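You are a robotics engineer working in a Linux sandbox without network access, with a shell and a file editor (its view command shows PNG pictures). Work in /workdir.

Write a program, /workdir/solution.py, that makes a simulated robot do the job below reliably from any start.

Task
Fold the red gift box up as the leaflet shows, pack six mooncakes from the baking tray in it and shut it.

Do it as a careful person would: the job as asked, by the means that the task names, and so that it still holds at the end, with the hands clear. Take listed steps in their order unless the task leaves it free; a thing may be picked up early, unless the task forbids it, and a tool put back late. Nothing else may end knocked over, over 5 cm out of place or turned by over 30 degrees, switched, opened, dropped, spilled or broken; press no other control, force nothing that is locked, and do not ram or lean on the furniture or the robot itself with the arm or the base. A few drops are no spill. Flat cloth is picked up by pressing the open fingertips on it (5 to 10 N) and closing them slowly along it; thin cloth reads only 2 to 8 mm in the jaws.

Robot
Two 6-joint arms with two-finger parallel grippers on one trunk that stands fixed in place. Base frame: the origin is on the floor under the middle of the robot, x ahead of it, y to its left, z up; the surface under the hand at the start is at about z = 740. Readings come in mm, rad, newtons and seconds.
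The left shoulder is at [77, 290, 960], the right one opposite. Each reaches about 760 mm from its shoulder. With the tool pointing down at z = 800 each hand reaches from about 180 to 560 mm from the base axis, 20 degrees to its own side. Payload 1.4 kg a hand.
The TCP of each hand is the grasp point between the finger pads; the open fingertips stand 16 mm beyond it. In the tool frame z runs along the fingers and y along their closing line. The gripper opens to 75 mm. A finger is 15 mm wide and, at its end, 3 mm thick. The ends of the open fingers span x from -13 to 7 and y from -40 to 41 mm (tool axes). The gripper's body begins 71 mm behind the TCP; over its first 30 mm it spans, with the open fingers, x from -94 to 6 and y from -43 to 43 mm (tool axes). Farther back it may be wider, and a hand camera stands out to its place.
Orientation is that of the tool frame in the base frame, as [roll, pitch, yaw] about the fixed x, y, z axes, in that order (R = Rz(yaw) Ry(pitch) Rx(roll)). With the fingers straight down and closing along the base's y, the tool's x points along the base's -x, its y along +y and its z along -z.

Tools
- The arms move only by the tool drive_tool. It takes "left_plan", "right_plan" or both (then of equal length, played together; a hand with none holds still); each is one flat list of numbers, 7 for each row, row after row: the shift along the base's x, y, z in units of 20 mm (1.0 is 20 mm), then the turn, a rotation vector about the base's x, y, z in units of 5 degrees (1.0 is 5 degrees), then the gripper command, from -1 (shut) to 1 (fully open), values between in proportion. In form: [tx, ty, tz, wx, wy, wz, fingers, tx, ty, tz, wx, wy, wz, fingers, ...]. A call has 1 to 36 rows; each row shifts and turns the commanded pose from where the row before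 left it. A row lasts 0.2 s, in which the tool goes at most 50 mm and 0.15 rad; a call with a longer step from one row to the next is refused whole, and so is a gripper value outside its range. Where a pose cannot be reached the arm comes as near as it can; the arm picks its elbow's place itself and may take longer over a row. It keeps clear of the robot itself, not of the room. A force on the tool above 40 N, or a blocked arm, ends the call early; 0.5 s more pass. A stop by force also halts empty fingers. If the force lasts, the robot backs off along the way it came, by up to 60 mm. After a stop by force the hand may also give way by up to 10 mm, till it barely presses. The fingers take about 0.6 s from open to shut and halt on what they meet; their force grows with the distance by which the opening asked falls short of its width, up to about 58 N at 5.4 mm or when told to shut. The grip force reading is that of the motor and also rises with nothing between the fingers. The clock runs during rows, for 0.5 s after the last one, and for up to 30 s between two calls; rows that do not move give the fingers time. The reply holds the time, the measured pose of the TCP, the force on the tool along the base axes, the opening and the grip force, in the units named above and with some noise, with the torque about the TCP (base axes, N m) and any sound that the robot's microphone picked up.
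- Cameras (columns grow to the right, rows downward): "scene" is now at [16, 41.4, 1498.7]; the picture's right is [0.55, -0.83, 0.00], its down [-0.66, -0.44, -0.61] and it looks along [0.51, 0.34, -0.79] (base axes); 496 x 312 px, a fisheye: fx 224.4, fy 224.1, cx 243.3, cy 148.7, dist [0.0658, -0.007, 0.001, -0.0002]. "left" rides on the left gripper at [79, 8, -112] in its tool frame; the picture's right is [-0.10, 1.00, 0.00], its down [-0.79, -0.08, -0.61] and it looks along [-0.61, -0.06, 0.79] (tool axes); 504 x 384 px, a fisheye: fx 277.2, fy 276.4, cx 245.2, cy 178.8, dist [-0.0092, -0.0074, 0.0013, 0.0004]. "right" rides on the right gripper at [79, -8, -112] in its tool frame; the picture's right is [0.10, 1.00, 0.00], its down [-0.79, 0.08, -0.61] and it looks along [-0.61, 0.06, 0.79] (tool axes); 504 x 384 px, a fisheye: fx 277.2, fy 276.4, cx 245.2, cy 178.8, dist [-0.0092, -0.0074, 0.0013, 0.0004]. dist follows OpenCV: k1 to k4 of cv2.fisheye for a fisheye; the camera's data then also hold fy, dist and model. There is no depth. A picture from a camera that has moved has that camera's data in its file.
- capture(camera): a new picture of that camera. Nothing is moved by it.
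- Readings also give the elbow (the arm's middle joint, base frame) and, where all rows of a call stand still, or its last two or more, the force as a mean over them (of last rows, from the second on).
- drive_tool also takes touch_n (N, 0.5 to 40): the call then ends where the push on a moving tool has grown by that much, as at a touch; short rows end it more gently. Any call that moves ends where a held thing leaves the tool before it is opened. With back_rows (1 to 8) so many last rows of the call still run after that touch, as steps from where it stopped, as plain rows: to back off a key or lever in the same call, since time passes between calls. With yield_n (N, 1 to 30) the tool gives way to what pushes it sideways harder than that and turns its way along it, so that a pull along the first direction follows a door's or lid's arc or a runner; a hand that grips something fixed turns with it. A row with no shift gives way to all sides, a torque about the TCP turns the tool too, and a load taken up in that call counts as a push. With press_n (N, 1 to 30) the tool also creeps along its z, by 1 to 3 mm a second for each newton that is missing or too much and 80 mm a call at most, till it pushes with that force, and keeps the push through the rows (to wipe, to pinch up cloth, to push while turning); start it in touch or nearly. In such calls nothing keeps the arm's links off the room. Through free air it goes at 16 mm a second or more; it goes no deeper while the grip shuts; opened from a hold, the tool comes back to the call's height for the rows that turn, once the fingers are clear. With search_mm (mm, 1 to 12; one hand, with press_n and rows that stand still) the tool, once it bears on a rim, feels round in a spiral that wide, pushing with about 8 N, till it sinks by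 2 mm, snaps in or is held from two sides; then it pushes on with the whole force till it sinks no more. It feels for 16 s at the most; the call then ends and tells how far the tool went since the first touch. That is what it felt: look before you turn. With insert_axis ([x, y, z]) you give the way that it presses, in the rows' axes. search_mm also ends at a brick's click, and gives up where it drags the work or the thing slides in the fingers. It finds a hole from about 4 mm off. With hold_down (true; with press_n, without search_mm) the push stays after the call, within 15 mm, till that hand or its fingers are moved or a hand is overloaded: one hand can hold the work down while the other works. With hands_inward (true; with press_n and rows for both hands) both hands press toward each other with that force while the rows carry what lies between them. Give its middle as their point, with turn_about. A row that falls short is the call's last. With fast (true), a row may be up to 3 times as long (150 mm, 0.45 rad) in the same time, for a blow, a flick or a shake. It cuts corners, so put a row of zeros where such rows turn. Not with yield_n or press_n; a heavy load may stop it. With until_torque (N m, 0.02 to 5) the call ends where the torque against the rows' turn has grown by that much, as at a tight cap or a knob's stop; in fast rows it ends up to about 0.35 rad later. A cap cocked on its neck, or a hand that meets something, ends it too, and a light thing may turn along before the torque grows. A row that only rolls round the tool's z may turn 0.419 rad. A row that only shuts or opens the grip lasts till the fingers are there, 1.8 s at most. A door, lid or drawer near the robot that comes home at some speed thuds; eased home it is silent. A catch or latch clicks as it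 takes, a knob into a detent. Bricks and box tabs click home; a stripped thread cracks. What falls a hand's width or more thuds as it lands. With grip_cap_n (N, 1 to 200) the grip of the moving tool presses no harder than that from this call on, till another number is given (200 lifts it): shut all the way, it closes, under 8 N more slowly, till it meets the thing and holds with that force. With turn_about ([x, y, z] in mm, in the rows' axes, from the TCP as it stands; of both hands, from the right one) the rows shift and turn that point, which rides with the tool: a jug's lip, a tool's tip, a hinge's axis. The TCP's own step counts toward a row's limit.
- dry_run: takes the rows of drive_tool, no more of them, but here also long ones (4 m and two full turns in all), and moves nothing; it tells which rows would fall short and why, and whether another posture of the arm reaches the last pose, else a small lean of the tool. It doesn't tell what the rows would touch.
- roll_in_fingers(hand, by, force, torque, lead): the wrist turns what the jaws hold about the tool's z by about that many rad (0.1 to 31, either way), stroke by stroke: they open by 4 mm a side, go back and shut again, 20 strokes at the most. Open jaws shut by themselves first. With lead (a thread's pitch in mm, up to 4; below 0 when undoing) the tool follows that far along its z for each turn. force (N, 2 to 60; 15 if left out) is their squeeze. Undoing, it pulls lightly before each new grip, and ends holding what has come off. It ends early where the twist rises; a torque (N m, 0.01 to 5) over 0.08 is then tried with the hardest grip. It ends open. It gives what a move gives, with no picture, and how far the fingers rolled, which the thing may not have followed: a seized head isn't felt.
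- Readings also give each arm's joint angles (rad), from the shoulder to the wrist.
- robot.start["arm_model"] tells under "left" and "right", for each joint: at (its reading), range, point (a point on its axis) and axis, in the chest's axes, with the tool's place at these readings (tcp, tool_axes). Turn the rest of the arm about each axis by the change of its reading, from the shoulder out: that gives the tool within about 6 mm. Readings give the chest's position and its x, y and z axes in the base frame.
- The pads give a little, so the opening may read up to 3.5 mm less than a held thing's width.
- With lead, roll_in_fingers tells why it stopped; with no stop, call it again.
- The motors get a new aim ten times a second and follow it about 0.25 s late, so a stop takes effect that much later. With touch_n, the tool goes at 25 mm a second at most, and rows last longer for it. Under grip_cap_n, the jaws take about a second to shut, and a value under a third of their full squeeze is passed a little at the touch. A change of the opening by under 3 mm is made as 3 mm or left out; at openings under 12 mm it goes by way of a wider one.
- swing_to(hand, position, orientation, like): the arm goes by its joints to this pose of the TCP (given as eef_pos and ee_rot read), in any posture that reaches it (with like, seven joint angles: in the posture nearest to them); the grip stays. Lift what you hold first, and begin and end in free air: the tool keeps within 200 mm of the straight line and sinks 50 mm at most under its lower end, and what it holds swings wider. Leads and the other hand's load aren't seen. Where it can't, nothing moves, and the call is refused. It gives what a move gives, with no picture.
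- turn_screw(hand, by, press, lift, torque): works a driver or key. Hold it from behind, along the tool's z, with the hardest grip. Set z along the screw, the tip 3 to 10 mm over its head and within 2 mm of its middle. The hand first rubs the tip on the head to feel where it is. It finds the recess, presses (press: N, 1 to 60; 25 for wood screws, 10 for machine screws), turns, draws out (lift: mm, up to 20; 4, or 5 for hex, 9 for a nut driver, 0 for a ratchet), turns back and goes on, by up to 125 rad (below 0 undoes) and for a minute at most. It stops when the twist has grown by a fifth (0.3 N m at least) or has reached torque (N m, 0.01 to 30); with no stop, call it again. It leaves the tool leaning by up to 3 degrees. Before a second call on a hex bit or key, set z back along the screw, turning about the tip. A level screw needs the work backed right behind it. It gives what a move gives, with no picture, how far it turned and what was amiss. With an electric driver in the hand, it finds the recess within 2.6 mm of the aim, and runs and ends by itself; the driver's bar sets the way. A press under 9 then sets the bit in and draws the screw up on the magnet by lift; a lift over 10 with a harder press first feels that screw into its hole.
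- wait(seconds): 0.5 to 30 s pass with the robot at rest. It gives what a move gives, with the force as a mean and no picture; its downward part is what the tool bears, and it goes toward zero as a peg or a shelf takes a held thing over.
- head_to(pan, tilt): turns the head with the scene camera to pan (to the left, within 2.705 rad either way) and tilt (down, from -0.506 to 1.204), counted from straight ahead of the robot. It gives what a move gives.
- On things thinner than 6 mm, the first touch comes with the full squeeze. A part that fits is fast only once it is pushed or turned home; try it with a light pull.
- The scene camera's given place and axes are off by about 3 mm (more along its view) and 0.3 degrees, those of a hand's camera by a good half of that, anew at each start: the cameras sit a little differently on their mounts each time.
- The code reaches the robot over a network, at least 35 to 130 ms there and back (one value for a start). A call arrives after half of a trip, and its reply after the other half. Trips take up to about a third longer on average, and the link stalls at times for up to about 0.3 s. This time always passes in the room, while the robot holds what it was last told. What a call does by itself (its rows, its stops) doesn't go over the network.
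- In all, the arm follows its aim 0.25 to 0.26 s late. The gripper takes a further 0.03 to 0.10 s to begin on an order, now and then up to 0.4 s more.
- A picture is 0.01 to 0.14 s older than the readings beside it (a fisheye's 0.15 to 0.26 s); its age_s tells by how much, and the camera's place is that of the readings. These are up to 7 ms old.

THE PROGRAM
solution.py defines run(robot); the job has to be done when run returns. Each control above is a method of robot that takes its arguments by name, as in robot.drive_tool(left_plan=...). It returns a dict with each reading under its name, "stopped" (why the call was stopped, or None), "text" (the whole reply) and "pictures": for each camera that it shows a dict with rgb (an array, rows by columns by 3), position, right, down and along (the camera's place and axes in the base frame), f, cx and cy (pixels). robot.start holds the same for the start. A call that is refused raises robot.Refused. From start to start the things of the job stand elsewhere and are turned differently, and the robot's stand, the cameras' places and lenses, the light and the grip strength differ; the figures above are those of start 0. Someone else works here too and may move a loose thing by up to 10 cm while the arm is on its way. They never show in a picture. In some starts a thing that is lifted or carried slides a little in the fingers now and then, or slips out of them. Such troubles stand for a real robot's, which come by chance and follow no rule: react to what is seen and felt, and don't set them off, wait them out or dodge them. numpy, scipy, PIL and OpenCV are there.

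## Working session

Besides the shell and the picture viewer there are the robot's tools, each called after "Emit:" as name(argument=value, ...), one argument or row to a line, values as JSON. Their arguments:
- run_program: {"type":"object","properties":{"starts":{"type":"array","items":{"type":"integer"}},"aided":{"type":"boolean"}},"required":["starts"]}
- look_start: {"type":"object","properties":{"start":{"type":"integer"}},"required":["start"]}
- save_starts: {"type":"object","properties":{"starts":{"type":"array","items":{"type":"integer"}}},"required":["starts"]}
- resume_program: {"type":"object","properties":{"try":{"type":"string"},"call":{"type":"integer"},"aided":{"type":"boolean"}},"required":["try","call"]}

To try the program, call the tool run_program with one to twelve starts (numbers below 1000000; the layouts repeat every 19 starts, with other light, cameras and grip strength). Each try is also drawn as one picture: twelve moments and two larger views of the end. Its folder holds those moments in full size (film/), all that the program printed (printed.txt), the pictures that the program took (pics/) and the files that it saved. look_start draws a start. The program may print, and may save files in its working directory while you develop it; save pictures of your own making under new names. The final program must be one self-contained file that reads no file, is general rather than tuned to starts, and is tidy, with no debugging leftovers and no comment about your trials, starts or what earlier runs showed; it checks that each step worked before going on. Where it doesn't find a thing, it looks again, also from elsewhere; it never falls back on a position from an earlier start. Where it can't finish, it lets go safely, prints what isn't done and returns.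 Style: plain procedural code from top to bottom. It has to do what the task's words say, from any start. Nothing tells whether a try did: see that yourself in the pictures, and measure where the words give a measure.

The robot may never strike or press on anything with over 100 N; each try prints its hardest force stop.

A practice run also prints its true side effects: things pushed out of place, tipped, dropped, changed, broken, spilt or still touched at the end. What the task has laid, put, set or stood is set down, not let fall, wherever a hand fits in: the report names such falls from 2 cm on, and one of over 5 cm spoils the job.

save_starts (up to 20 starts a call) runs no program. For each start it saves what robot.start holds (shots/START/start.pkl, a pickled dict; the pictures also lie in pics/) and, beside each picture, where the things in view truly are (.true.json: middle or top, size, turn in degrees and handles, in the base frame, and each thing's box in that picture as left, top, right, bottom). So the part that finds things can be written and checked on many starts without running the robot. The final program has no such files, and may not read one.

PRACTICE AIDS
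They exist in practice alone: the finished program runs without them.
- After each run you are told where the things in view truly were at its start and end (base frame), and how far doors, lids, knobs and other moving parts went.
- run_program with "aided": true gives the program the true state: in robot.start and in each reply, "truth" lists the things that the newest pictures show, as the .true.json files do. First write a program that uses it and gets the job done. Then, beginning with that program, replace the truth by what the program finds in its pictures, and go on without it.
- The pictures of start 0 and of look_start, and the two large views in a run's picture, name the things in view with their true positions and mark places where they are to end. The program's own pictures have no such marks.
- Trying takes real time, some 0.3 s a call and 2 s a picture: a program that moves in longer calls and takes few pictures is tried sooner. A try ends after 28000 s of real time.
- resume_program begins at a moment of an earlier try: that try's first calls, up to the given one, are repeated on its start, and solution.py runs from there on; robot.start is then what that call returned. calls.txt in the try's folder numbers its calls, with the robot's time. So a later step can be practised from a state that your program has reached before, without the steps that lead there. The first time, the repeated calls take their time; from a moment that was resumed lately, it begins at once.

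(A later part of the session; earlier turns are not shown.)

```bash
cd /workdir/src; cat p6_strokes.py
```

```text
# ---------------------------------------------------------------- strokes

RESTS = {"left": pose(turn(Z, 25) @ DOWN, (280, 410, 1000)), "right": pose(turn(Z, -5) @ DOWN, (300, -320, 1000))}
SIDES = {"left": 1, "right": -1}
STIFFNESS = 1.1      # N mm that it takes to fold 1 mm of crease
CREASE_LENGTHS = {"side": 147, "ear": 46, "front": 203, "top": 198, "inner": 198, "back": 203, "lid": 194, "flap": 184, "wing": 131}


def moment(crease):
    return STIFFNESS * CREASE_LENGTHS[crease.split()[-1]]


def pointing(along, closing):
    """The tool's orientation with its fingers along one direction, closing as nearly as can be along another."""
    z = unit(along)
    x = unit(np.cross(closing, z))
    return np.column_stack([x, np.cross(z, x), z])


def on_box(rot, point, place, gap, push=(0, 0, 0), **more):
    """A waypoint given in the box frame: this point of the tool is to be at that place.  rot may be an array of them."""
    box, tool = box_pose(), np.tile(np.eye(4), (*rot.shape[:-2], 1, 1))
    tool[..., :3, :3], tool[..., :3, 3] = rot, place - rot @ point
    return step_to(box @ tool, gap, np.array(push, float) @ box[:3, :3].T, **more)


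def backed_off(point, by, speed=140):
    """A waypoint in free air, shifted from another."""
    return step_to(shifted(point.tool, by), point.gap, speed=speed, angles=point.angles)


def lowest_corner(rot, y):
    """The point of a fingertip's edge, this far from the tool's middle, that is nearest to the table."""
    return np.array([-6 * np.clip(8 * rot[2, 0], -1, 1), y, TIP])


def panel_at(panel, angles):
    return panel_poses({**bends(), **angles})[panel]


def lever(crease, angles, place):
    """How a place of the box moves as a crease bends, in mm for each rad."""
    frame = panel_at(crease, angles)
    return np.cross(frame[:3, :3] @ PANELS[crease].axis, place - carry(frame, PANELS[crease].pivot))


def hold_path(spot, rot, force, brace, flattened):
    """Press a panel onto the table with the shut fingers, which may flatten some creases."""
    def at(z, push=(0, 0, 0), **more):
        return on_box(rot, lowest_corner(rot, 0), np.r_[spot, z], 0, push, angles=flattened, **more)
    return [at(100), at(12, speed=60 if flattened else 100), at(CARD, speed=30), at(CARD, -3 * Z, speed=12),
            at(CARD, -force * Z, speed=60), at(CARD, np.r_[brace, -force], speed=60)]


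FLOOR_SPOTS = [(u, v) for u in (-42, 0, 42) for v in (-66, 0, 66)]


def holds(force, best, brace=(0, 0), spots=FLOOR_SPOTS, **flattened):
    """Ways to hold the box down, near the best spot if there is room."""
    leans = [(0, 0)] + [(lean, way) for lean in (14, 28, 40) for way in range(0, 360, 45)]
    return [(np.hypot(u - best[0], v - best[1]) / 12 + (lean / 12) ** 2,
             partial(hold_path, (u, v), turn(turn(Z, way)[0], lean) @ turn(Z, spin) @ DOWN, force, brace, flattened))
            for u, v in spots for lean, way in leans for spin in range(0, 360, 45)]


def in_wall(wall, spot):
    """The middle of an upright wall's thickness at a spot of the blank.  The front wall is double."""
    return carry(panel_at(wall, {wall: 90}), np.r_[spot, CARD / 2 + 3.5 * (wall == "front")])


def wall_grips(walls, pitches):
    """Ways to pinch one of these upright walls from above: cost, wall, spot and the tool's orientation."""
    grips = []
    for wall in walls:
        s = SIDES.get(wall.split()[0], 0)
        spots, across = ([(u, s * 118) for u in (-35, -10, 15, 35)], Y) if s else ([(-94, v) for v in (-60, -20, 20, 60)], X)
        grips += [((pitch / 18) ** 2, wall, spot, turn(across, pitch) @ pointing(-Z, flip * across)) for spot in spots for pitch in pitches for flip in (1, -1)]
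    return grips


def standing_walls():
    angles = bends()
    return [name + " side" for name in SIDES if angles[name + " side"] > 60] + ["front"] * int(angles["front"] > 78)


def clamp_path(wall, spot, rot, force):
    """Pinch a standing wall, which sets it upright, and press the box onto the table by it."""
    place = in_wall(wall, spot)

    def at(gap, back=0, push=(0, 0, 0), **more):
        return on_box(rot, (TIP + back) * Z, place, gap, push, **more)
    return [at(50, 85), at(50, speed=70, then=pinch), at(0), at(0, 0, -force * Z, speed=60, angles={wall: 90})]


def clamps(force):
    """Ways to hold the box by a wall; best by one that leans outward."""
    return [(cost + np.clip(bends()[wall] - 74, 0, 10), partial(clamp_path, wall, spot, rot, force))
            for cost, wall, spot, rot in wall_grips(standing_walls(), range(-36, 37, 12))]


def lift_path(u, rot):
    """Start the left side's crease: the pad of one finger slides along the table against the blank's right rim and
    takes it up by friction, so that the blank tilts about the crease."""
    gap, grip, top, rest, down, hinge = 34, 7, 40, 10, -6 * Z, PANELS["left side"]
    pad, rim = lowest_corner(rot, -np.sign(rot[1, 1]) * gap / 2), np.array([u, -151.2, 0])
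    pull = 1.8 * moment("left side") / (hinge.pivot - rim)[1]

    def at(place, push=(0, 0, 0), along=0, **more):
        return on_box(turn(X, -along) @ rot, pad, place, gap, push, **more)

    def raised(angle, share):
        bend = about(hinge.pivot, X, -angle)
        push = bend[:3, :3] @ (0, grip, share * pull)
        return at(carry(bend, rim), push, 0.85 * max(angle - 8, 0), speed=40 + 1.5 * angle, angles=tipped("left side", angle))
    outside = rim - 6 * Y
    path = [at(outside + 70 * Z), at(outside + 9 * Z, speed=100), at(outside - Z, speed=25),
            at(outside, down, speed=40, then=partial(rests_on, level=0)),
            at(rim, down + 3 * Y, speed=25), at(rim, down + (grip + 1) * Y, speed=40)]
    path += [raised(angle, min(angle / 10, 1)) for angle in (0, 3, 8, 16, 24, 32, top)]
    path[-1].then = partial(keep_still, seconds=1)
    path += [raised(angle, 0) for angle in np.linspace(top, rest, 4)[1:]]
    loose = backed_off(path[-1], -14 * box_pose()[:3, 1], 40)
    return path + [loose, backed_off(loose, 60 * Z)]


def tipped(crease, angle, raised=0):
    """What changes when the box tips up about a crease whose panel stays on the table."""
    hinge = PANELS[crease]
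    middle = carry(box_pose() @ about(hinge.pivot, hinge.axis, -angle), np.zeros(3)) + raised * Z
    return {crease: angle, **dict(zip(("roll", "pitch", "x", "y", "z"), (*(-angle * hinge.axis[:2]), *middle)))}


def tilt_path(crease, wall, spot, rot, top, held=False):
    """Start a crease with the table's help: pinch a side wall hard and tip the box up about the crease.  If the
    crease's panel is held down, the hand need not make the whole turn."""
    hinge, place, rest = PANELS[crease], in_wall(wall, spot), 11 * held

    def at(angle, gap, back=0, **more):
        bend, raised = about(hinge.pivot, hinge.axis, -angle), 0 if held else min(angle / 4, 5)
        changes, leaning = {**tipped(crease, angle, raised), wall: 90}, turn(hinge.axis, -angle * (0.7 if held else 1))
        return on_box(leaning @ rot, (TIP + back) * Z, carry(bend, place) + raised * Z, gap, angles=changes, **more)
    path = [at(0, 44, 90), at(0, 44, speed=70, then=pinch)]
    path += [at(angle, 0, speed=70) for angle in np.linspace(0, top, 6)[1:]]
    path[-1].then = partial(keep_still, seconds=3)
    path += [at(angle, 0, speed=70) for angle in np.linspace(top, rest, 5)[1:]]
    path += [at(rest, 44), at(rest, 44, 75)]
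    path[-1].angles = {crease: 0.55 * (top - 20)}
    return path


def contact(crease, panel, angles, rim, inward, rot, overlap, finger=0):
    """Where a fingertip must be to bear on a panel's outer face, reaching over a place of its rim, and the
    force that bends the crease from there.  A finger that stands steeper than the panel bears on the rim with its flank."""
    def part(vectors, direction, least):
        return np.maximum(vectors @ direction, least)[..., None]
    frame = panel_at(panel, angles)
    edge, normal, across, along = carry(frame, np.r_[rim, 0]), frame[:3, 2], frame[:3, :3] @ inward, rot[..., 2]
    steep = part(along, -normal, 0)
    way = np.where(steep, along, across)
    tip = edge + way * np.minimum(overlap / np.hypot(steep, part(way, across, 0.4)), (edge[2] - 1.5) / part(way, -Z, 0.01))
    press = unit(normal * part(along, across, 0.05) + across * steep)
    used = FINGER * finger >= abs(finger) if finger else FINGER != 0
    points = (HAND_CENTRES[used] - TIP * Z) @ np.swapaxes(rot, -1, -2) + (tip - edge)[..., None, :]
    depths = [(points @ d + HAND_RADII[used]) / part(press, d, 0.01) for d in (normal, across)]
    tip = tip - press * np.minimum(*depths).max(-1, keepdims=True)
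    push = unit(press + 0.35 * normal)
    arm = (lever(crease, angles, np.where(steep, edge, tip)) * push).sum(-1, keepdims=True)
    return tip, push * np.minimum(moment(crease) / np.maximum(arm, 1), 9)


def overhang(rot, normal):
    """By how much the shut fingers, 29 mm up, stand out beyond their tips in a direction."""
    reach = (normal @ rot) @ HAND_CENTRES.T + HAND_RADII
    return reach[..., HAND_CENTRES[:, 2] == -13].max(-1) - reach[..., HAND_CENTRES[:, 2] == 15].max(-1)


def sweep_path(crease, rim, inward, pushes, by_tip, fixed, rots):
    """Fold a crease by pushing its panel with the shut fingers, then let it spring back.  Each push is given by how far
    the fingers reach over the rim, early and late, the angles that it goes to and springs back to, its number of steps, and the seconds
    that it is held.  Each waypoint has its own orientation.  by_tip asks that the fingers' flanks stay off the rim."""
    rots, start, path = iter(rots), bends()[crease], []

    def at(angle, share=1, away=0, up=0, **more):
        rot, angles = next(rots), {**fixed, crease: angle}
        tip, push = contact(crease, crease, angles, rim, inward, rot, np.interp(angle, (15, 60), overlap))
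        tip = tip - away * unit(push * (1, 1, 0.2))
        tip[..., 2] = np.maximum(tip[..., 2], 1 + 6 * abs(rot[..., 2, 0])) + up
        normal = panel_at(crease, angles)[:3, 2]
        askew = np.degrees(np.maximum(np.arccos(np.clip(unit(push) @ normal, -1, 1)), 0.85 * np.arcsin(np.clip(overhang(rot, normal) / 36, 0, 1))))
        misses = askew > np.interp(angle, (12, 36), (67, 55))
        cost = np.max(share) * (np.maximum(overhang(rot, normal) + 3, 0) / 1.8 if by_tip else askew / 10 + 10 * misses) ** 2
        return on_box(rot, TIP * Z, tip, 0, share * push, angles=angles, cost=cost, **more)
    for overlap, top, rest, steps, seconds in pushes:
        path += [at(start, 0, 13, up, speed=140) for up in (80, 45, 10) if not path]
        path += [at(start, 0, 13, speed=40, then=got_there), at(start, np.array([0.5, 0.5, 0]), speed=40)]
        path += [at(angle, speed=70, guessed=True) for angle in np.linspace(start, top, steps + 1)[1:]]
        path += [at(top, guessed=True, then=partial(keep_still, seconds=seconds))] if seconds else []
        path += [at(angle, 0, speed=90) for angle in np.linspace(top, rest, steps // 2 + 1)[1:-1]] + [at(rest, 0, 13, speed=90)]
        start = rest
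    return path + [at(start, 0, 13, up, speed=140) for up in (35, 70)]


def keep_still(hand, seconds):
    if seconds:
        act("wait", seconds=seconds)
        log('wait', tstr())  #D


LOCKED = {"front": 90, "top": 84, "inner": 96, "left side": 90, "right side": 90, "left front ear": 90, "right front ear": 90}


def lock_path(v, rot):
    """Raise the front wall and fold its top over with the leading finger, while the other comes to stand behind the
    wall.  Then roll the inner wall down over the ears and press the double wall home."""
    finger = np.sign(rot[0, 1])
    front, top, inner = start = [max(bends()[name], 0) for name in ("front", "top", "inner")]

    def at(front, top, inner, share=1, away=0, **more):
        angles, fold = {"front": front, "top": top, "inner": inner}, top + inner
        crease = "front" if front < 90 or top <= start[1] else "top"
        tip, push = contact(crease, "inner", angles, (-179, v), X, rot, np.interp(front, (25, 70), (24, 19)), finger)
        gap, upright = np.interp(fold, (15, 75), (14, 62)), np.interp(fold, (45, 75), (0, 2.5)) * X
        return on_box(rot, np.array([0, finger * gap / 2, TIP]), tip - away * unit(push), gap, share * (push + upright), angles=angles, speed=60, **more)
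    first = at(*start, 0, 14)
    path = [backed_off(first, -60 * first.tool[:3, 2]), first, at(*start, 0.4)]
    path += [at(angle, top, inner, guessed=True) for angle in np.linspace(front, 90, int(abs(90 - front) / 16) + 2)[1:]]
    path += [at(90, angle, inner, guessed=True) for angle in range(15, 76, 15) if angle > top + 5]
    path[-1].then = partial(roll_down, rot=rot)
    return path + slide_path(v, rot) + press_path(v, rot)[1:]


def relock_path(v, rot):
    """Push a half-rolled wall upright with the trailing finger, the leading one being raised over the inner wall.  Then
    level the hand and roll on."""
    def at(front, gap, lean, push=(0, 0, 0), by=(0, 0, 0), **changes):
        leaning, frame = turn(Y, -lean) @ rot, panel_at("front", {"front": front})
        pad = lowest_corner(leaning, -np.sign(rot[0, 1]) * gap / 2)
        return on_box(leaning, pad, carry(frame, (-113, v, 0)) + by, gap, frame[:3, :3] @ push, angles={"front": front, **changes}, speed=60)
    start = bends()["front"]
    path = [at(start, 75, 28, by=by) for by in ((-35, 0, 70), (-12, 0, 0))]
    path += [at(front, 75, 28, share * 8 * Z) for front, share in zip(np.linspace(start, 90, 4), (0.2, 0.6, 0.9, 1))]
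    path += [at(90, 46, 28, 8 * Z), at(90, 44, 6, (4, 0, 6), top=90, inner=15)]
    path[-1].then = partial(roll_down, rot=rot)
    return path + slide_path(v, rot) + press_path(v, rot)[1:]


def roll_down(hand, rot):
    """Press the inner wall down with the leading finger, from wherever that bears on it, harder and harder.  The other
    finger closes in to keep the wall upright.  If the inner wall lies on the ears, ease off so that it comes free."""
    def leading(gap):
        return np.array([0, np.sign(rot[0, 1]) * gap / 2, TIP])

    def press(z, gap, down):
        return go(hand, on_box(rot, leading(gap), np.array([min(u + 2, -34), v, z]), gap, (2.5, 0, -down), speed=50))

    def height():
        return tip_in_box(hand)[2]
    u, v, _ = carry(inverse(box_pose()) @ tool_pose(hand), leading(S.now[hand + "_finger_gap"]))
    for most in (13, 15, 17):
        if not any(press(45, 62, down) and height() < 49 for down in (5.5, 7.5, 9.5, 11.5)):
            return False
        if press(44, 38, 7) and any(press(36, 38, down) and height() < 34 for down in (most - 4, most - 2, most)):
            return bool(tip_in_box(hand)[0] > -78) and set_opening(hand, 27)
        if not (press(45, 62, 4) and press(62, 62, 2)):
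            return False
    return False


def slide_path(v, rot):
    """Slide down astride the rolled wall, and squeeze it."""
    path = [on_box(rot, TIP * Z, np.array([-66.5, v, z]), 27, -11 * Z, speed=40, angles={**LOCKED, "inner": 60}) for z in (30, 12)]
    path[-1].then = squeeze_home
    return path


def press_path(v, rot):
    """Draw the double wall's tabs into their slots, and press on its top so that they sit deep."""
    def at(z, gap, down=0, **more):
        return on_box(rot, TIP * Z, np.array([-73, v, z]), gap, -down * Z, angles=LOCKED, **more)
    path = [at(100, 40), at(23, 26, speed=60, then=draw_tabs_in), at(68, 26, then=partial(set_opening, gap=4))]
    return path + [at(54, 4, speed=30), at(54, 4, 20, speed=50, then=partial(keep_still, seconds=0.5)), at(54, 4), at(85, 4)]


def squeeze_home(hand):
    """Squeeze the double wall, off the floor, until its two layers meet; between squeezes the fingers slide deeper.
    Tells whether they did, and were not a single layer."""
    goal, last = S.goal[hand], np.inf
    for more in (3, 6, 9, 9, 9):
        if tip_in_box(hand)[2] < 15:
            go(hand, step_to(shifted(goal.tool, 2 * Z), speed=60))
        squeeze(hand)
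        gap = S.now[hand + "_finger_gap"]
        if gap < 5:
            break
        if gap < 10.5 or 13.5 > gap > last - 0.7:
            box_may_have_moved(5)
            learn(lambda: tip_in_box(hand)[0] + 73, 1.5)
            return draw_tabs_in(hand)
        last = gap
        set_opening(hand, gap + 9)
        go(hand, step_to(goal.tool, push=goal.push - more * Z, speed=60))
    return False


def draw_tabs_in(hand):
    """Squeeze the double wall so that its tabs stand over their slots, then ease the grip and slide down it."""
    if S.clicks < 2:
        if not (squeeze(hand) and squeeze(hand, 13)):
            return False
        low = shifted(tool_pose(hand), (8 - tip_in_box(hand)[2]) * Z)
        if not go(hand, step_to(low, 0, -24 * Z, speed=50), step_to(low, 0, speed=60)):
            return False
    return set_opening(hand, 24)


def set_opening(hand, gap):
    S.holding.discard(hand)
    return send({hand: [(S.aim[hand], gap)] * 3}, grip_cap_n=200)


def squeeze(hand, force=200):
    """Shut the fingers with this force where the hand is."""
    shut = send({hand: [(S.aim[hand], 0)] * 7}, grip_cap_n=force)
    S.holding.add(hand)
    return shut


def pinch(hand, force=200):
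    """Shut the fingers on a panel, and tell whether nothing thicker is between them."""
    return squeeze(hand, force) and S.now[hand + "_finger_gap"] < 16


def twist_path(crease, panel, spot, rot, course, hold, opening, slip=0):
    """Pinch a panel at a spot and carry it through a course of a crease's angles, then back to where it will rest.
    rot is the tool's orientation as it would be on the flat blank.  With slip, the pinch is light, and the panel makes
    that share of its turn between the fingers."""
    grasp, rest = pose(rot, np.r_[spot, CARD / 2] - TIP * rot[:, 2]), max(0.55 * (course[-1] - 12), bends()[crease])
    axis = (box_pose() @ panel_at(crease, {}))[:3, :3] @ PANELS[crease].axis

    def at(angle, gap, back=0, **more):
        tool = nudged(box_pose() @ panel_at(panel, {crease: angle}) @ grasp, np.r_[0, 0, 0, -slip * (angle - course[0]) * axis])
        return step_to(shifted(tool, -back * tool[:3, 2]), gap, angles={crease: angle}, **more)
    path = [at(course[0], opening, 70), at(course[0], opening, speed=70, then=partial(pinch, force=9 if slip else 200))]
    path += [at(angle, 0) for angle in course[1:]]
    path[-1].then = partial(keep_still, seconds=hold)
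    return path + [at(angle, 0) for angle in np.linspace(course[-1], rest, 6)[1:]] + [at(rest, 30), at(rest, 30, 60)]


def at_place(place):
    """The changes that put the box at an x, y and yaw."""
    return dict(zip(("x", "y", "yaw"), place))


def on_the_way(target, share):
    return at_place(box_place() * (1 - share) + share * np.array(target))


def drag_path(rot, way):
    """Slide the flat blank along a way, with both open fingertips pressing on its floor.  They slip as they go."""
    start = box_pose() @ pose(rot, CARD * Z - rot @ lowest_corner(rot, 0))
    friction = 3.5 * unit(way)

    def at(share, up=0, push=(0, 0, 0), **more):
        changes = on_the_way(box_place() + way, share)
        return step_to(shifted(start, (1.4 * share - 0.2) * way + up * Z), 70, push, angles=changes, **more)
    path = [at(0, 95), at(0, 10), at(0, speed=30), at(0, 0, -3 * Z, speed=12), at(0, 0, -9 * Z, speed=60)]
    path += [at(share, 0, friction - 9 * Z, speed=60) for share in (0.25, 0.5, 0.75, 1)]
    return path + [at(1, 0, -9 * Z), at(1, speed=60), at(1, 20, speed=60), at(1, 95)]


BLANK_MIDDLE, BLANK_RADIUS = 55 * X, 145


def shoved(rim, inward, angle):
    """How the flat blank moves as a push on its rim turns it: about a point beyond its middle."""
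    return about(BLANK_MIDDLE + BLANK_RADIUS ** 2 / np.cross(rim - BLANK_MIDDLE, inward)[2] * np.cross(Z, inward), Z, angle)


def shoved_place(rim, inward, angle):
    return np.r_[(box_pose() @ shoved(rim, inward, angle))[:2, 3], box_place()[2] + angle]


def shove_path(rim, inward, rot, angle):
    """Turn the flat blank: the shut fingers slide along the table and push its cut edge."""
    def at(share, away=2, up=0, down=0, along=0, **more):
        motion = shoved(rim, inward, share * angle)
        return on_box(motion[:3, :3] @ rot, lowest_corner(rot, 0), carry(motion, rim - away * inward) + up * Z, 0,
                      along * motion[:3, :3] @ inward - down * Z, angles=at_place(shoved_place(rim, inward, share * angle)), **more)
    path = [at(0, 9, 80), at(0, 9, 9, speed=100), at(0, 9, -1, speed=25), at(0, 9, down=5, speed=40)]
    path += [at(share, down=5, along=3, speed=50) for share in np.linspace(0, 1, 5)]
    return path + [at(1, down=5), at(1, 3, speed=60), at(1, 9, 10, speed=60), at(1, 9, 80)]


def shift_path(wall, spot, rot, target):
    """Slide the box to another pose (x, y, yaw), pinching a standing wall at this spot; rot is the tool's in the wall's frame."""
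    grasp = panel_at(wall, {}) @ pose(rot, np.r_[spot, CARD / 2] - TIP * rot[:, 2])

    def at(share, gap, back=0, **more):
        changes = on_the_way(target, share)
        return step_to(box_pose(shape_with(changes)[BOX]) @ grasp @ pose(place=-back * Z), gap, angles=changes, **more)
    path = [at(0, 44, 90), at(0, 44, speed=70, then=partial(pinch, force=15))]
    return path + [at(share, 0, speed=60) for share in (0.25, 0.5, 0.75, 1)] + [at(1, 44), at(1, 44, 80)]


CAKE_GRIP = 2.0      # N that hold a cake without a dent
SLOTS, WAYSIDE = [(-26, 57), (34, 57), (-26, -57), (34, 0), (34, -57), (-26, 0)], (18, 0)


def over_cake(rot, foot, gap, up=0, **more):
    """A waypoint with the fingers round a cake that stands on this point (base frame), or so far above that."""
    tool = np.tile(np.eye(4), (*rot.shape[:-2], 1, 1))
    tool[..., :3, :3], tool[..., :3, 3] = rot, foot + (15 + up) * Z - 10 * rot[..., 2]
    return step_to(tool, gap, **more)


def opening_for(name):
    return 58 if in_box(S.cakes[name]) else 66


def cake_path(name, slot, first, second):
    """Take a cake with the first orientation and set it into a slot of the box with the second."""
    start, end, gap = S.cakes[name], carry(box_pose(), (*slot, CARD)), opening_for(name)
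    swing, way, carried = to_rotvec(second @ first.T), np.linalg.norm(end - start), partial(over_cake, gap=None, held=CAKE_WIDTH)
    path = [over_cake(first, start, gap + 6, 75), over_cake(first, start, gap, 32, speed=80, then=settle),
            over_cake(first, start, gap, speed=50, then=take_cake), carried(first, start, up=38, speed=70)]
    for t in np.linspace(0, 1, 7)[1:]:
        foot = start + t * (end - start)
        outside = np.max(np.abs(carry(inverse(box_pose()), foot)[:2]) - (80, 103))
        path.append(carried(from_rotvec(t * swing) @ first, foot, up=38 if outside > 35 + way / 6 else 64, speed=130))
    return path + [carried(second, end, up=60), carried(second, end, up=30, speed=60), carried(second, end, speed=35, then=release_cake),
                   over_cake(second, end, 55, 30, speed=60, held=0), over_cake(second, end, 55, 80)]


def take_cake(hand):
    """Close gently on a cake, and tell whether it is between the fingers."""
    if set_opening(hand, 54) and squeeze(hand, CAKE_GRIP) and holds_cake(hand):
        return True
    open_gently(hand, 62)
    return False


def holds_cake(hand):
    return hand in S.holding and 40 < S.now[hand + "_finger_gap"] < 52


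def open_gently(hand, gap):
    """Open the fingers, keeping the limit on their force until they are open."""
    S.holding.discard(hand)
    return send({hand: [(S.aim[hand], gap)] * 5})


def release_cake(hand):
    settle(hand)
    return holds_cake(hand) and open_gently(hand, 55)


PROPPED = 67      # the lid's angle at which the back wall is propped and the flap is pushed in


def swing_path(v, start, rots):
    """Hook the flap, or the lid itself if that stands steep, and pull the back wall upright and the lid over.  A lid that
    has been folded before is pushed low down, or it would give way and put its wings on the back ears.
    The last two waypoints let go."""
    rots, (back, lid, flap) = iter(rots), start
    panel, rim = ("flap", (311, v)) if sum(start) < 125 and lid < 25 else ("lid", (270, v))

    def at(crease, angles, share=1, away=0, up=0, **more):
        overlap = 16 if panel == "flap" else np.interp(angles[0] + angles[1], (100, 120), (28, 28 + 72 * (lid > 25)))
        rot, angles = next(rots), dict(zip(("back", "lid", "flap"), angles))
        tip, push = contact(crease, panel, angles, rim, -X, rot, overlap)
        cost = (np.maximum(overhang(rot, panel_at(panel, angles)[:3, 2]) + 3, 0) / (1.8 if angles["lid"] > 25 else 7)) ** 2
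        return on_box(rot, TIP * Z, tip - away * unit(push * (1, 1, 0.2)) + up * Z, 0, share * push, angles=angles, cost=cost, **more)
    give = np.interp(lid, (0, 25, 26), (6, 16, 8))
    path = [at("back", start, 0, 14, up, speed=speed) for up, speed in ((70, 140), (35, 140), (0, 70))]
    path += [at("back", (back + t * (90 - back), lid + give * t, flap + 8 * t), t, speed=70, guessed=t > 0) for t in np.linspace(0, 1, 6)]
    path += [at("lid", (90, angle, flap + 8), speed=70, guessed=True) for angle in np.linspace(lid + give, handed_over(start), 3)[1:] if lid <= 25]
    return path + [at("lid", (90, handed_over(start) + 4, flap + 8), 0, up=up) for up in (22, 50)]


def handed_over(start):
    """The lid's angle at which one hand takes it from the other."""
    return max(34, start[1] + (8 if start[1] > 25 else 18))


def tuck_path(v, rot, start):
    """Take the lid over with one finger on its top and the flap between the fingers, and lower it.  With the back wall
    propped, after the sixth waypoint, slide toward the hinge till the flap lies flat on the other finger's pad.  Lower
    the flap behind the front wall, let it go and press the lid home."""
    finger, now = np.sign(rot[0, 1]), bends()

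    def at(lid, spot, lean, gap=75, flap=start[2], push=(0, 2), back=90, off=0, up=0, **more):
        angles, leaning = {"back": back, "lid": lid, "flap": flap}, turn(Y, -lean) @ rot
        frame = panel_at("lid", angles)
        return on_box(leaning, lowest_corner(leaning, finger * gap / 2) + up * Z, carry(frame, (spot, v, -off)), gap,
                      frame[:3, :3] @ (-push[0], 0, push[1]), angles=angles, **more)
    back, first = (now["back"], min(now["lid"], PROPPED - 6)) if now["back"] > 72 else (90, handed_over(start))
    path = [at(first, 243, 28, push=(0, 0), back=back, off=13, up=up, speed=speed) for up, speed in ((70, 140), (0, 70))]
    path += [at(lid, 243, lean, speed=60, guessed=True) for lid, lean in zip(np.linspace(first + back - 84, PROPPED, 4), (26, 18, 9, 0))]
    path += [at(PROPPED, spot, 0, 56, flap, (push, 1), speed=35) for spot, flap, push in ((242, 58, 1), (229, 80, 5), (218, 100, 9), (209, 113, 12))]
    path[-1].then = flap_is_in
    path += [at(73, 209, 5, 56, 113, (10, 0.5), speed=50), at(80, 209, 10, 56, 113, (10, 1.5), speed=50, then=sink), at(83, 228, 6, 56, 98, speed=50)]
    path += [at(lid, 240, 4, 75, 92, (0, down), speed=50) for lid, down in ((85, 3), (90, 5), (90, 9))]
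    path[-1].then = partial(keep_still, seconds=4)
    return path + [at(90, 240, 4, 75, 92, (0, 0), up=up, speed=60) for up in (0, 50)]


def flap_is_in(hand):
    """Push on if the hand has stuck short of the place where the flap lies flat on its finger; tell whether it is near
    there.  A finger that has slid over the flap takes the lid down instead."""
    goal, (along, _, inward) = S.goal[hand], (box_pose() @ panel_at("lid", S.goal[hand].angles))[:3, :3].T * [[-1], [1], [1]]
    for more in (2, 4):
        if tip_error(hand, goal) @ along < -5 and tip_error(hand, goal) @ inward < 11:
            go(hand, step_to(goal.tool, push=goal.push + more * along, speed=35))
    return bool(-12 < tip_error(hand, goal) @ along < 20 and tip_error(hand, goal) @ inward < 13)


def sink(hand):
    """Lower the hand till it is as low as it was sent."""
    goal = S.goal[hand]
    for _ in range(3):
        high = tip_error(hand, goal)[2]
        if high > 2 and not go(hand, step_to(shifted(S.goal[hand].tool, -min(high, 10) * Z), push=goal.push, speed=40)):
            return False
    return bool(tip_error(hand, goal)[2] < 9)


def pat_path(v, rot):
    """Press the shut lid down near its front edge."""
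    def at(z, down=0, **more):
        return on_box(rot, lowest_corner(rot, 0), np.array([-55, v, z]), 0, -down * Z, angles={"back": 90, "lid": 90}, **more)

    def lid_is_down(hand):
        keep_still(hand, 3)
        return bool(tip_in_box(hand)[2] < 60)
    return [at(135), at(80), at(52, speed=30), at(52, 8, speed=40, then=lid_is_down), at(52), at(115, speed=60)]


def prop_path(v, rot, rest):
    """Stand the shut fingers firmly on the table, so that the flank of one touches the back wall's top from behind.
    An upright flank bears with its whole width, a slanted one with its straight edge."""
    rise = rot[:, 2] * 48 / rot[2, 2]
    place = np.array([93 - rise[0], v - rise[1] + 20 * rot[1, 0] * (rot[2, 0] > -0.1), 0])

    def at(back, z, push=(0, 0, 0), **more):
        return on_box(rot, lowest_corner(rot, 0), place + (back, 0, z), 0, push, angles={"back": 90, "lid": PROPPED, "flap": rest + 8}, **more)
    return [at(30, 75), at(12, 25), at(4, 10, speed=60), at(0, 4, speed=30), at(0, 0, speed=30),
            at(0, 0, -3 * Z, speed=12), at(0, 0, -22 * Z, speed=60)]


def props(v, rest):
    """Ways to prop the back wall."""
    return [((lean / 8) ** 2 + (roll / 15) ** 2, partial(prop_path, v, turn(Y, lean) @ turn(X, -flip * roll) @ pointing(-Z, flip * X), rest))
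            for lean in (0, 7, 14) for roll in (0, 10, 20, 30) for flip in (1, -1)]
```

```bash
cd /workdir/src; cat p5_plan.py; cat /workdir/tmp/off.py; ls /workdir/runs/117_start110/ | head -80
```

```text
# ---------------------------------------------------------------- planning

def hand_spheres():
    """The shut gripper as spheres in the tool frame: centre, radius, and the finger (1, -1, 0) each belongs to."""
    spheres = []
    for z, count in ((15, 2), (9, 2), (2, 3), (-5, 3), (-13, 3), (-23, 4), (-35, 4), (-50, 4)):
        r = np.interp(z, (-50, -13, 15), (11, 3.5, 1))
        for x in np.linspace(np.interp(z, (-50, -13, 15), (-62, -28, -6)) + r, 6 - r, count):
            spheres += [(x, s * r, z, r, s) for s in (1, -1)]
    spheres += [(x, y, -78, 17, 0) for x in (-79, -56, -32, -9) for y in (-28, 0, 28)]
    spheres += [(x, y, z, 5, 0) for x in (-90, 2) for y in (-39, 39) for z in (-67, -90)]
    spheres += [(-44, 0, -125, 38, 0), (81, 0, -117, 28, 0), (45, 0, -122, 14, 0), (15, 0, -127, 12, 0)]
    spheres = np.array(spheres, float)
    return spheres[:, :3], spheres[:, 3], spheres[:, 4]


HAND_CENTRES, HAND_RADII, FINGER = hand_spheres()
RADII = np.r_[HAND_RADII, 38, 37, 35, 42, [47.0] * 12]
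FINGER_ENDS = 34
ROOM_WANTED, ROOM_NEEDED = 14.0, 2.0
HELD = ("table", *[name for name in PANELS if "ear" not in name])


def block(place, size, cylinder=False):
    """An obstacle: the inverse of its middle's pose, half its size, and whether it is round."""
    return inverse(place), np.array(size) / 2, cylinder


def cake_block(foot, width):
    return block(pose(place=foot + CAKE_HEIGHT / 2 * Z), (width, width, CAKE_HEIGHT), True)


BODY = [block(pose(place=(29, 0, 850)), (300, 900, 24)), block(pose(place=(0, 0, 1000)), (200, 160, 1400))]
PANEL_BLOCKS = [(pose(place=(*(p.outline.min(0) + p.outline.max(0)) / 2, CARD / 2)), (*np.ptp(p.outline, axis=0), CARD))
                for p in PANELS.values()]


def box_blocks(angles):
    """The panels and the packed cakes as obstacles, with these changes to the box as it is believed."""
    key = (*np.round(shape_with(angles), 1), *S.packed)
    if key not in S.blocks:
        places = placed_panels(key[BOX], key[BENDS])
        S.blocks[key] = [block(place @ middle, size) for place, (middle, size) in zip(places, PANEL_BLOCKS)]
        S.blocks[key] += [cake_block(carry(places[0], (*spot, CARD)), CAKE_WIDTH - 4) for spot in S.packed]
    return S.blocks[key]


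def arm_spheres(hand, tools, gaps):
    """For each tool pose, the centres of the spheres that make up gripper and arm; the upper arm's come last."""
    arm = S.arm[hand]
    q = np.radians(joints_for(arm, tools))[:, :, None]
    local = HAND_CENTRES + np.multiply.outer(np.broadcast_to(gaps, len(tools)), FINGER / 2)[..., None] * Y
    gripper = local @ tools[:, :3, :3].transpose(0, 2, 1) + tools[:, None, :3, 3]
    out = np.cos(q[:, 0]) * X - arm.side * np.sin(q[:, 0]) * Y
    pitch = q[:, 1:4].sum(1)
    wrist = tools[:, :3, 3] - HAND * tools[:, :3, 2] - HAND_SIDE * tools[:, :3, 0]
    cuff = wrist - WRIST * (np.sin(pitch) * out + np.cos(pitch) * Z)
    shoulder = arm.base + SHOULDER * out
    elbow = shoulder + UPPER_ARM * (np.sin(q[:, 1]) * out + np.cos(q[:, 1]) * Z)
    crank = elbow + CRANK * (np.sin(q[:, 1] + q[:, 2]) * Z - np.cos(q[:, 1] + q[:, 2]) * out)
    outward = np.sin(pitch) * Z - np.cos(pitch) * out
    motor = [wrist + 69 * outward, 0.3 * wrist + 0.7 * cuff + 37 * outward]
    links = [motor, np.linspace(wrist, cuff, 3)[:2], np.linspace(cuff, crank, 6), np.linspace(elbow, shoulder, 6)]
    return np.concatenate([gripper, np.concatenate(links).transpose(1, 0, 2)], 1)


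def distances(centres, blocks, radii=RADII):
    """From each sphere, by default those of an arm, to each obstacle."""
    places, halves, cylinders = (np.array(a) for a in zip(*blocks))
    local = (centres @ places[:, :3, :3].reshape(-1, 3).T).reshape(*centres.shape[:-1], len(blocks), 3) + places[:, :3, 3]
    local[..., cylinders, :2] = np.linalg.norm(local[..., cylinders, :2], axis=-1, keepdims=True) * (1, 0)
    return np.linalg.norm(np.maximum(np.abs(local) - halves, 0), axis=-1) - radii[:, None]


def apart(first, second, radii=(RADII, RADII)):
    """The least distance between two sets of spheres, for each pose."""
    square = (first ** 2).sum(-1)[..., None] + (second ** 2).sum(-1)[..., None, :] - 2 * first @ np.swapaxes(second, -1, -2)
    return (np.sqrt(np.maximum(square, 0)) - radii[0][:, None] - radii[1]).min((-2, -1))


def room_from_robot(centres):
    """How far an arm stays from the robot's body, and its gripper from its own upper arm."""
    count = len(HAND_RADII)
    return np.minimum(distances(centres, BODY)[:, :-3].min((1, 2)), apart(centres[:, :count], centres[:, -6:], (HAND_RADII, RADII[-6:])))


def room_from_things(centres, angles, touched):
    """How far an arm stays from the table and all on it.  The fingers' ends are free to touch the named things."""
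    names = ["table", *PANELS, *["packed cake"] * len(S.packed), *S.things]
    blocks = [block(pose(place=(0, 0, TABLE - 500)), (4000, 4000, 1000)), *box_blocks(angles), *S.things.values()]
    gaps = distances(centres, blocks)
    near = [name in touched for name in names]
    gaps[..., :FINGER_ENDS, near] = np.inf
    gaps[..., :np.count_nonzero(FINGER), near] += 8
    return gaps.min((1, 2))


def cramped(changes):
    """A penalty for the box, with these changes, touching the things round it or leaving the table."""
    shape = shape_with(changes)
    places = placed_panels(shape[BOX], shape[BENDS])
    if any(cv2.pointPolygonTest(S.table, tuple(corner[:2]), False) < 0 for corner in carry(places[0], CUBE * (60, 75, 0))):
        return np.inf
    points = rim_points(places)
    things = [thing for name, thing in S.things.items() if name not in S.cakes or not in_box(S.cakes[name])]
    return np.maximum(1 - distances(points, BODY + things, np.zeros(1)).min(1) / 10, 0).sum()


def hits_robot(crease, top):
    """A penalty for the box coming near the robot's body as it tips up about a crease."""
    shapes = [shape_with(tipped(crease, angle)) for angle in np.linspace(0, top, 4)[1:]]
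    room = min(distances(rim_points(placed_panels(shape[BOX], shape[BENDS])), BODY, np.zeros(1)).min() for shape in shapes)
    return np.inf if room < 8 else 2 * max(20 - room, 0)


def in_box(foot):
    return np.all(np.abs(carry(inverse(box_pose()), foot)[:2]) < (70, 95))


def note_table(*points):
    """All that is known of the table is that it reaches wherever things have lain."""
    S.table = cv2.convexHull(np.vstack([S.table.reshape(-1, 2), np.vstack(points)[:, :2]]).astype(np.float32))


def under_things():
    """Points of the table under the flat blank and the things round it."""
    return [rim_points(placed_panels(S.mean[BOX], S.mean[BENDS]))] + [carry(inverse(place), 0.9 * half * CUBE) for place, half, _ in S.things.values()]


def arm_now(hand):
    """An arm's spheres where it is, and where it is told to be."""
    return [arm_spheres(hand, tool[None], S.now[hand + "_finger_gap"]) for tool in (tool_pose(hand), S.aim[hand])]


def review(hand, path, touched):
    """Rate a path: its penalty for tight spots, and the arm's spheres along it, as they are and as they are aimed."""
    arm = S.arm[hand]
    q = joints_for(arm, np.array([p.tool for p in path]))
    spare = slack(arm, q).min()
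    if spare < 5 or np.abs(np.diff(q, axis=0)).max() > 60:
        return None
    room, real = np.inf, []
    for last, point in zip(path[:1] + path, path):
        step = difference(point.tool, last.tool)
        shares = np.linspace(1, 0, int(np.linalg.norm(step * (1, 1, 1, 2, 2, 2)) / 16) + 1, endpoint=False)
        real.append(arm_spheres(hand, np.array([nudged(last.tool, t * step) for t in shares]), point.width))
        room = min(room, room_from_things(real[-1][:None if point.angles == last.angles else 1], point.angles, touched).min())
        if room < ROOM_NEEDED:
            return None
    real = np.concatenate(real)
    aims = np.array([aim_for(hand, joints_to_reach(hand, p.tool), 0, p.push) for p in path])
    aimed = arm_spheres(hand, aims, [p.width for p in path])
    spare = min(spare, slack(arm, joints_for(arm, aims), 21).min() + 3.5)
    room = min(room, room_from_robot(real).min() - 5, room_from_robot(aimed).min() - 8)
    if spare < 5 or room < ROOM_NEEDED:
        return None
    return SimpleNamespace(penalty=1.5 * max(ROOM_WANTED - room, 0) + max(14 - spare, 0), spheres=(real, aimed), path=path)


def crowding(first, second):
    """The penalty for two arms coming close, each given as it is and as it is aimed.  Each refusal asks for more room."""
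    room = min(apart(a, b).min() for a, b in zip(first, second)) - 18 * S.refusals
    return np.inf if room < 8 else max(25 - room, 0)


def other(hand):
    return HANDS[1 - HANDS.index(hand)]


def choose(choices, touched, holds=None, held_things=HELD, hands=HANDS):
    """The best of the choices (cost, function that gives a path), for any of the hands.  With holds, choices of the same
    kind for the other hand, also the best hold that leaves room for it.  Returns cost, hand, stroke and hold.
    After setbacks, other choices than the best get their chance."""
    S.blocks, best, held = {}, (np.inf, None, None, None), {}
    resting = {hand: [arm_spheres(hand, RESTS[hand][None], 75)] * 2 for hand in HANDS}
    chance = np.random.default_rng(S.setbacks)
    choices, holds = (sorted([(cost + chance.uniform(0, 8 * max(S.setbacks - 1, 0)), path) for cost, path in each], key=lambda choice: choice[0])
                      for each in (choices, holds or ()))
    for cost, stroke in choices:
        if cost >= best[0] - 4:
            break
        path = stroke()
        for hand in hands:
            work = review(hand, path, touched)
            if work and not holds:
                best = min(best, (cost + work.penalty + crowding(work.spheres, resting[other(hand)]), hand, stroke, None), key=lambda b: b[0])
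            for i, (hold_cost, hold) in enumerate(holds if work and holds else ()):
                total = cost + work.penalty + hold_cost
                if total >= best[0] - 2:
                    break
                if (hand, i) not in held:
                    held[hand, i] = review(other(hand), hold(), held_things)
                if held[hand, i] and total + held[hand, i].penalty < best[0]:
                    pressing = [spheres[-1:] for spheres in held[hand, i].spheres]
                    total += held[hand, i].penalty + crowding(work.spheres, pressing)
                    if total < best[0] and all(room_from_things(pressing[0], p.angles, held_things) > 4 for p in path):
                        best = (total, hand, stroke, hold)
    return best


LEANS = [(0, 0)] + [(lean, way) for lean in (10, 20, 30, 40, 50) for way in np.arange(0, 360, 600 / lean)]
ROTATIONS = np.array([turn(turn(Z, way)[0], lean) @ turn(Z, spin) @ DOWN for lean, way in LEANS for spin in range(0, 360, 20)])
TURNS = np.degrees(np.arccos(np.clip((np.einsum("aij,bij->ab", ROTATIONS, ROTATIONS) - 1) / 2, -1, 1)))
JOINT_WEIGHTS = np.array([1, 1, 1, 0.5, 0.5, 0.4])


def fitting(hand, point, touched):
    """Of a waypoint's many orientations, those that a hand can take: their index, own cost, cost of tightness,
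    the gripper's middle and the weighted joint angles."""
    q = joints_for(S.arm[hand], point.tool)
    spare, own = slack(S.arm[hand], q), point.cost + (1 + point.tool[:, 2, 2]) * 25
    index = np.flatnonzero((spare > 7) & (own < 45))
    centres = arm_spheres(hand, point.tool[index], point.width)
    room = np.minimum(room_from_things(centres, point.angles, touched), room_from_robot(centres) - 12)
    tight = np.maximum(ROOM_WANTED - room, 0) ** 2 / 2 + np.maximum(16 - spare[index], 0) ** 2 / 3
    facts = index, own[index], tight, centres[:, :len(HAND_RADII)].mean(1), q[index] * JOINT_WEIGHTS
    return [fact[room > ROOM_NEEDED + 1] for fact in facts]


def steered(stroke, touched):
    """Choices for a stroke that may take another orientation at each waypoint: for either hand the cheapest sequence
    of orientations, found by dynamic programming, and such as keep the hand more to its own side."""
    points, choices = stroke(repeat(ROTATIONS)), []
    whim = (ROTATIONS * np.random.default_rng(S.setbacks).normal(size=(3, 3))).sum((1, 2)) * 3 * max(S.setbacks - 1, 0)
    for hand in HANDS:
        side, stages = S.arm[hand].side * Y, [fitting(hand, point, touched) for point in points]
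        for aside in (0 * X, side, side + X, side - X) if all(len(stage[0]) for stage in stages) else ():
            total, trail, last, joints = np.zeros(len(stages[0][0])), [], stages[0][0], stages[0][4]
            for index, own, tight, middle, q in stages:
                ways = total[:, None] + np.where(TURNS[np.ix_(last, index)] < 27, (cdist(joints, q) / 5) ** 2, np.inf)
                total, last, joints = ways.min(0) + own + whim[index] + tight - 0.5 * middle @ aside, index, q
                trail.append(ways.argmin(0))
            pick, rots, cost = total.argmin(), [], 0
            for (index, own, *_), back in zip(stages[::-1], trail[::-1]):
                rots, cost, pick = [ROTATIONS[index[pick]]] + rots, cost + own[pick] / len(stages), back[pick]
            if np.isfinite(total.min()):
                choices.append((cost, partial(stroke, rots)))
    return choices


def route(hand, tool, gap):
    """Waypoints through free air from where the hand is to a pose: straight by the joints, or by a detour."""
    arm, neighbour = S.arm[hand], arm_now(other(hand))
    start, end = joints_for(arm, tool_pose(hand)), joints_for(arm, tool)

    def room(q):
        centres = arm_spheres(hand, np.array([chain(arm, joints)[0] for joints in q]), max(gap, S.gap[hand]))
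        return np.min([room_from_things(centres, {}, ()), room_from_robot(centres), *(apart(centres, n) - 5 for n in neighbour)])
    needed = min(25, room([start, end]) - 3)
    chance = np.random.default_rng(0)
    for spread in np.linspace(0, 40, 300):
        vias = np.linspace(start, end, 4) + spread * np.outer((0, 1, 1, 0), chance.normal(size=6) - 0.6 * np.eye(6)[1])
        q = np.vstack([np.linspace(a, b, int(np.abs((b - a) * JOINT_WEIGHTS).max() / 3) + 2)[1:] for a, b in zip(vias, vias[1:])])
        if slack(arm, q).min() > min(3, slack(arm, start) - 1) and room(q) > needed:
            return [step_to(chain(arm, joints)[0], gap, speed=220) for joints in q[::-1][::3][::-1]]
    raise Interrupted(f"the {hand} hand finds no free way")


def travel(hand, tool, gap):
    S.holding.discard(hand)
    if not go(hand, *route(hand, tool, gap), step_to(tool, gap), grip_cap_n=200):
        raise Interrupted(f"the {hand} hand was stopped on its way")


def press_to(hand, point, fix):
    """Go to a waypoint whose force is only a guess.  The force and the aim are corrected, in fix, until the fingertip
    neither lags nor strays.  Tells whether it has come near."""
    way = unit(point.push)
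    for _ in range(3):
        if not go(hand, step_to(shifted(point.tool, fix.offset), point.gap, fix.gain * point.push, point.speed, point.angles)):
            return False
        pushing, idle = (carry(aim_for(hand, read_joints(hand), 0, share * fix.gain * point.push), TIP * Z) for share in (1, 0))
        error = tip_error(hand, point)
        ahead, astray = error @ way, error - (error @ way) * way
        fix.gain = np.clip(fix.gain * np.clip(1 - 0.8 * ahead / max((pushing - idle) @ way, 6), 0.7, 1.35), 0.4, 1.8)
        fix.offset = np.clip(fix.offset - (fix.offset @ way) * way - 0.6 * astray, -9, 9)
        if ahead > -4.5 and np.linalg.norm(astray) < 7:
            break
    return ahead > -20


def follow(hand, path):
    """Run along a path and do what its waypoints ask for on arrival.  Where that tells more of the box's place, the
    rest of the path goes with it.  Tells whether all of it was done."""
    fix, batch, origin = SimpleNamespace(gain=0.85, offset=np.zeros(3)), [], inverse(box_pose())
    for point, after in zip(path, path[1:] + [None]):
        point = SimpleNamespace(**{**vars(point), "tool": box_pose() @ origin @ point.tool})
        batch.append(point)
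        if S.stepwise == 1 and not (point.then or point.guessed) and len(path) > 5: point.then = lambda hand: True  #D
        if point.then or point.guessed or not after or after.guessed:
            arrived = press_to(hand, point, fix) if point.guessed else go(hand, *batch)
            if not arrived or (point.then and point.then(hand) is False):
                return False
            batch = []
    return True
import sys, os, time, pickle
os.chdir('/workdir/tmp')
exec(open('/workdir/solution.py').read())
class Fake:
    start = pickle.load(open('/workdir/shots/3/start.pkl','rb'))
begin(Fake)
def setbox(x,y,yaw,**a):
    S.mean[[0,1,5]]=x,y,yaw; S.mean[BENDS]=0
    for k,v in a.items():
        for i,c in enumerate(CREASES):
            if c==k or c.endswith(' '+k): S.mean[BENDS.start+i]=v
from collections import Counter
def why(hand, path, touched):
    arm=S.arm[hand]; q=joints_for(arm,np.array([p.tool for p in path]))
    low = np.maximum(arm.range[:, 0], (-180, -180, 25, -180, 10, -180)); high = np.minimum(arm.range[:, 1], (180, 180, 180, 180, 170, 180))
    m=np.stack([q-low,high-q])
    if m.min()<5:
        i=np.unravel_index(m.argmin(),m.shape); return f"J{i[2]+1}{'-+'[i[0]]}", m.min()-5
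    names=["table",*PANELS,*["packed cake"]*len(S.packed),*S.things]; worst=(99,)
    for k,p in enumerate(path):
        c=arm_spheres(hand,p.tool[None],p.width)
        blocks=[block(pose(place=(0, 0, TABLE - 500)), (4000, 4000, 1000)), *box_blocks(p.angles), *S.things.values()]
        g=distances(c,blocks)[0]; near=[n in touched for n in names]; g[:FINGER_ENDS,near]=np.inf; g[:50,near]+=8
        i=np.unravel_index(g.argmin(),g.shape); part='tip' if i[0]<34 else 'fing' if i[0]<50 else 'body' if i[0]<71 else 'cam' if i[0]<74 else 'link'
        worst=min(worst,(g.min(),f'{names[i[1]]}/{part}@{k}'))
        a=aim_for(hand,q[k],0,p.push); ca=arm_spheres(hand,a[None],p.width)
        worst=min(worst,(distances(c,BODY)[:,:-3].min()-5,f'plate@{k}'),(distances(ca,BODY)[:,:-3].min()-8,f'plateaim@{k}'),(room_from_robot(c)-4.9,'self'),(room_from_robot(ca)-7.9,'selfaim'))
        if slack(arm,joints_for(arm,a))<1.5: return 'aimslack',0
    return ('ok ' if worst[0]>=2 else '')+worst[1], worst[0]
def WHY(job):
    S.blocks={}
    for h in HANDS:
        c=Counter(); best={}
        for cost,st in job[0]:
            r,v=why(h,st(),('table',*job[1])); c[r]+=1; best[r]=max(best.get(r,-999),v)
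        print('     ',h,*[f"{k}:{n},{round(float(np.min(best[k])))}" for k,n in sorted(c.items(),key=lambda e:-best[e[0]])[:5]])
def T(name,job,w=False):
    t=time.time(); c,touched,h=job; b=choose(c,('table',*touched),h); print('  ',name,show(b),round(time.time()-t,1))
    if w: WHY(job)
    return b
def load(p): load_state(Fake,'/workdir/runs/'+p+'.pkl')
def why_steered(stroke,touched):
    stages=stroke(repeat(ROTATIONS))
    for hand in HANDS:
        arm=S.arm[hand]; out=[]
        for point in stages:
            spare = slack(arm, joints_for(arm, point.tool)); own = point.cost + (1 + ROTATIONS[:, 2, 2]) * 25
            index = np.flatnonzero((spare > 7) & (own < 30))
            if len(index)==0: out.append(f'0/{(spare>7).sum()}'); continue
            centres = arm_spheres(hand, point.tool[index], point.gap)
            room = np.minimum(room_from_things(centres, point.angles, touched), room_from_robot(centres) - 12)
            out.append(f'{(room>3).sum()}/{len(index)}')
        print('    ',hand,' '.join(out))
def why_hold(job, n=6):
    c,touched,hs=job; S.blocks={}; out=[]
    for hand in HANDS:
        held=[(hc,h,review(other(hand),h(),HELD)) for hc,h in hs]; held=[x for x in held if x[2]]
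        for cost,st in c:
            w=review(hand,st(),('table',*touched))
            if not w: continue
            best=max(((min(apart(a,b[-1:]).min() for a,b in zip(w.spheres,r.spheres)),i) for i,(hc,h,r) in enumerate(held)),default=None)
            if best: out.append((round(best[0]),round(min(room_from_things(held[best[1]][2].spheres[0][-1:],p.angles,HELD).min() for p in w.path)),show((cost,hand,st,held[best[1]][1]))))
    for o in sorted(out,reverse=True)[:n]: print('    ',*o)
import json, glob
class Shot:
    def __init__(s, st): s.start = st
    def capture(s, camera): return s.start
def start_view(i, cam='scene'):
    st = pickle.load(open(f'/workdir/shots/{i}/start.pkl','rb')); begin(Shot(st))
    return take_picture(cam), json.load(open(f'/workdir/shots/{i}/pics/000_{cam}.true.json'))['things']
calls.txt
film
film.png
log.txt
pics
printed.txt
solution.py
state_101.pkl
state_143.pkl
state_170.pkl
state_207.pkl
state_243.pkl
state_25.pkl
state_271.pkl
state_282.pkl
state_341.pkl
state_352.pkl
state_363.pkl
state_393.pkl
state_41.pkl
state_413.pkl
state_442.pkl
state_459.pkl
state_479.pkl
state_488.pkl
state_550.pkl
state_580.pkl
state_84.pkl
v004_scene.jpg
v005_left.jpg
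v007_left.jpg
v008_scene.jpg
v010_left.jpg
v013_right.jpg
v014_scene.jpg
v016_right.jpg
v018_scene.jpg
v020_left.jpg
v023_left.jpg
v025_scene.jpg
v027_left.jpg
v031_right.jpg
v038_right.jpg
v041_scene.jpg
v043_right.jpg
v047_left.jpg
v081_left.jpg
v084_scene.jpg
v086_right.jpg
v090_left.jpg
v098_left.jpg
v101_scene.jpg
v103_left.jpg
v107_right.jpg
v140_right.jpg
v143_scene.jpg
v145_right.jpg
v149_left.jpg
v167_left.jpg
v170_scene.jpg
v172_left.jpg
v177_left.jpg
v179_scene.jpg
v181_left.jpg
v185_right.jpg
v204_right.jpg
v207_scene.jpg
v209_left.jpg
v214_left.jpg
v216_scene.jpg
v218_right.jpg
v222_left.jpg
v240_left.jpg
v243_scene.jpg
v245_left.jpg
v249_right.jpg
v268_right.jpg
v271_scene.jpg
v273_left.jpg
v280_left.jpg
```

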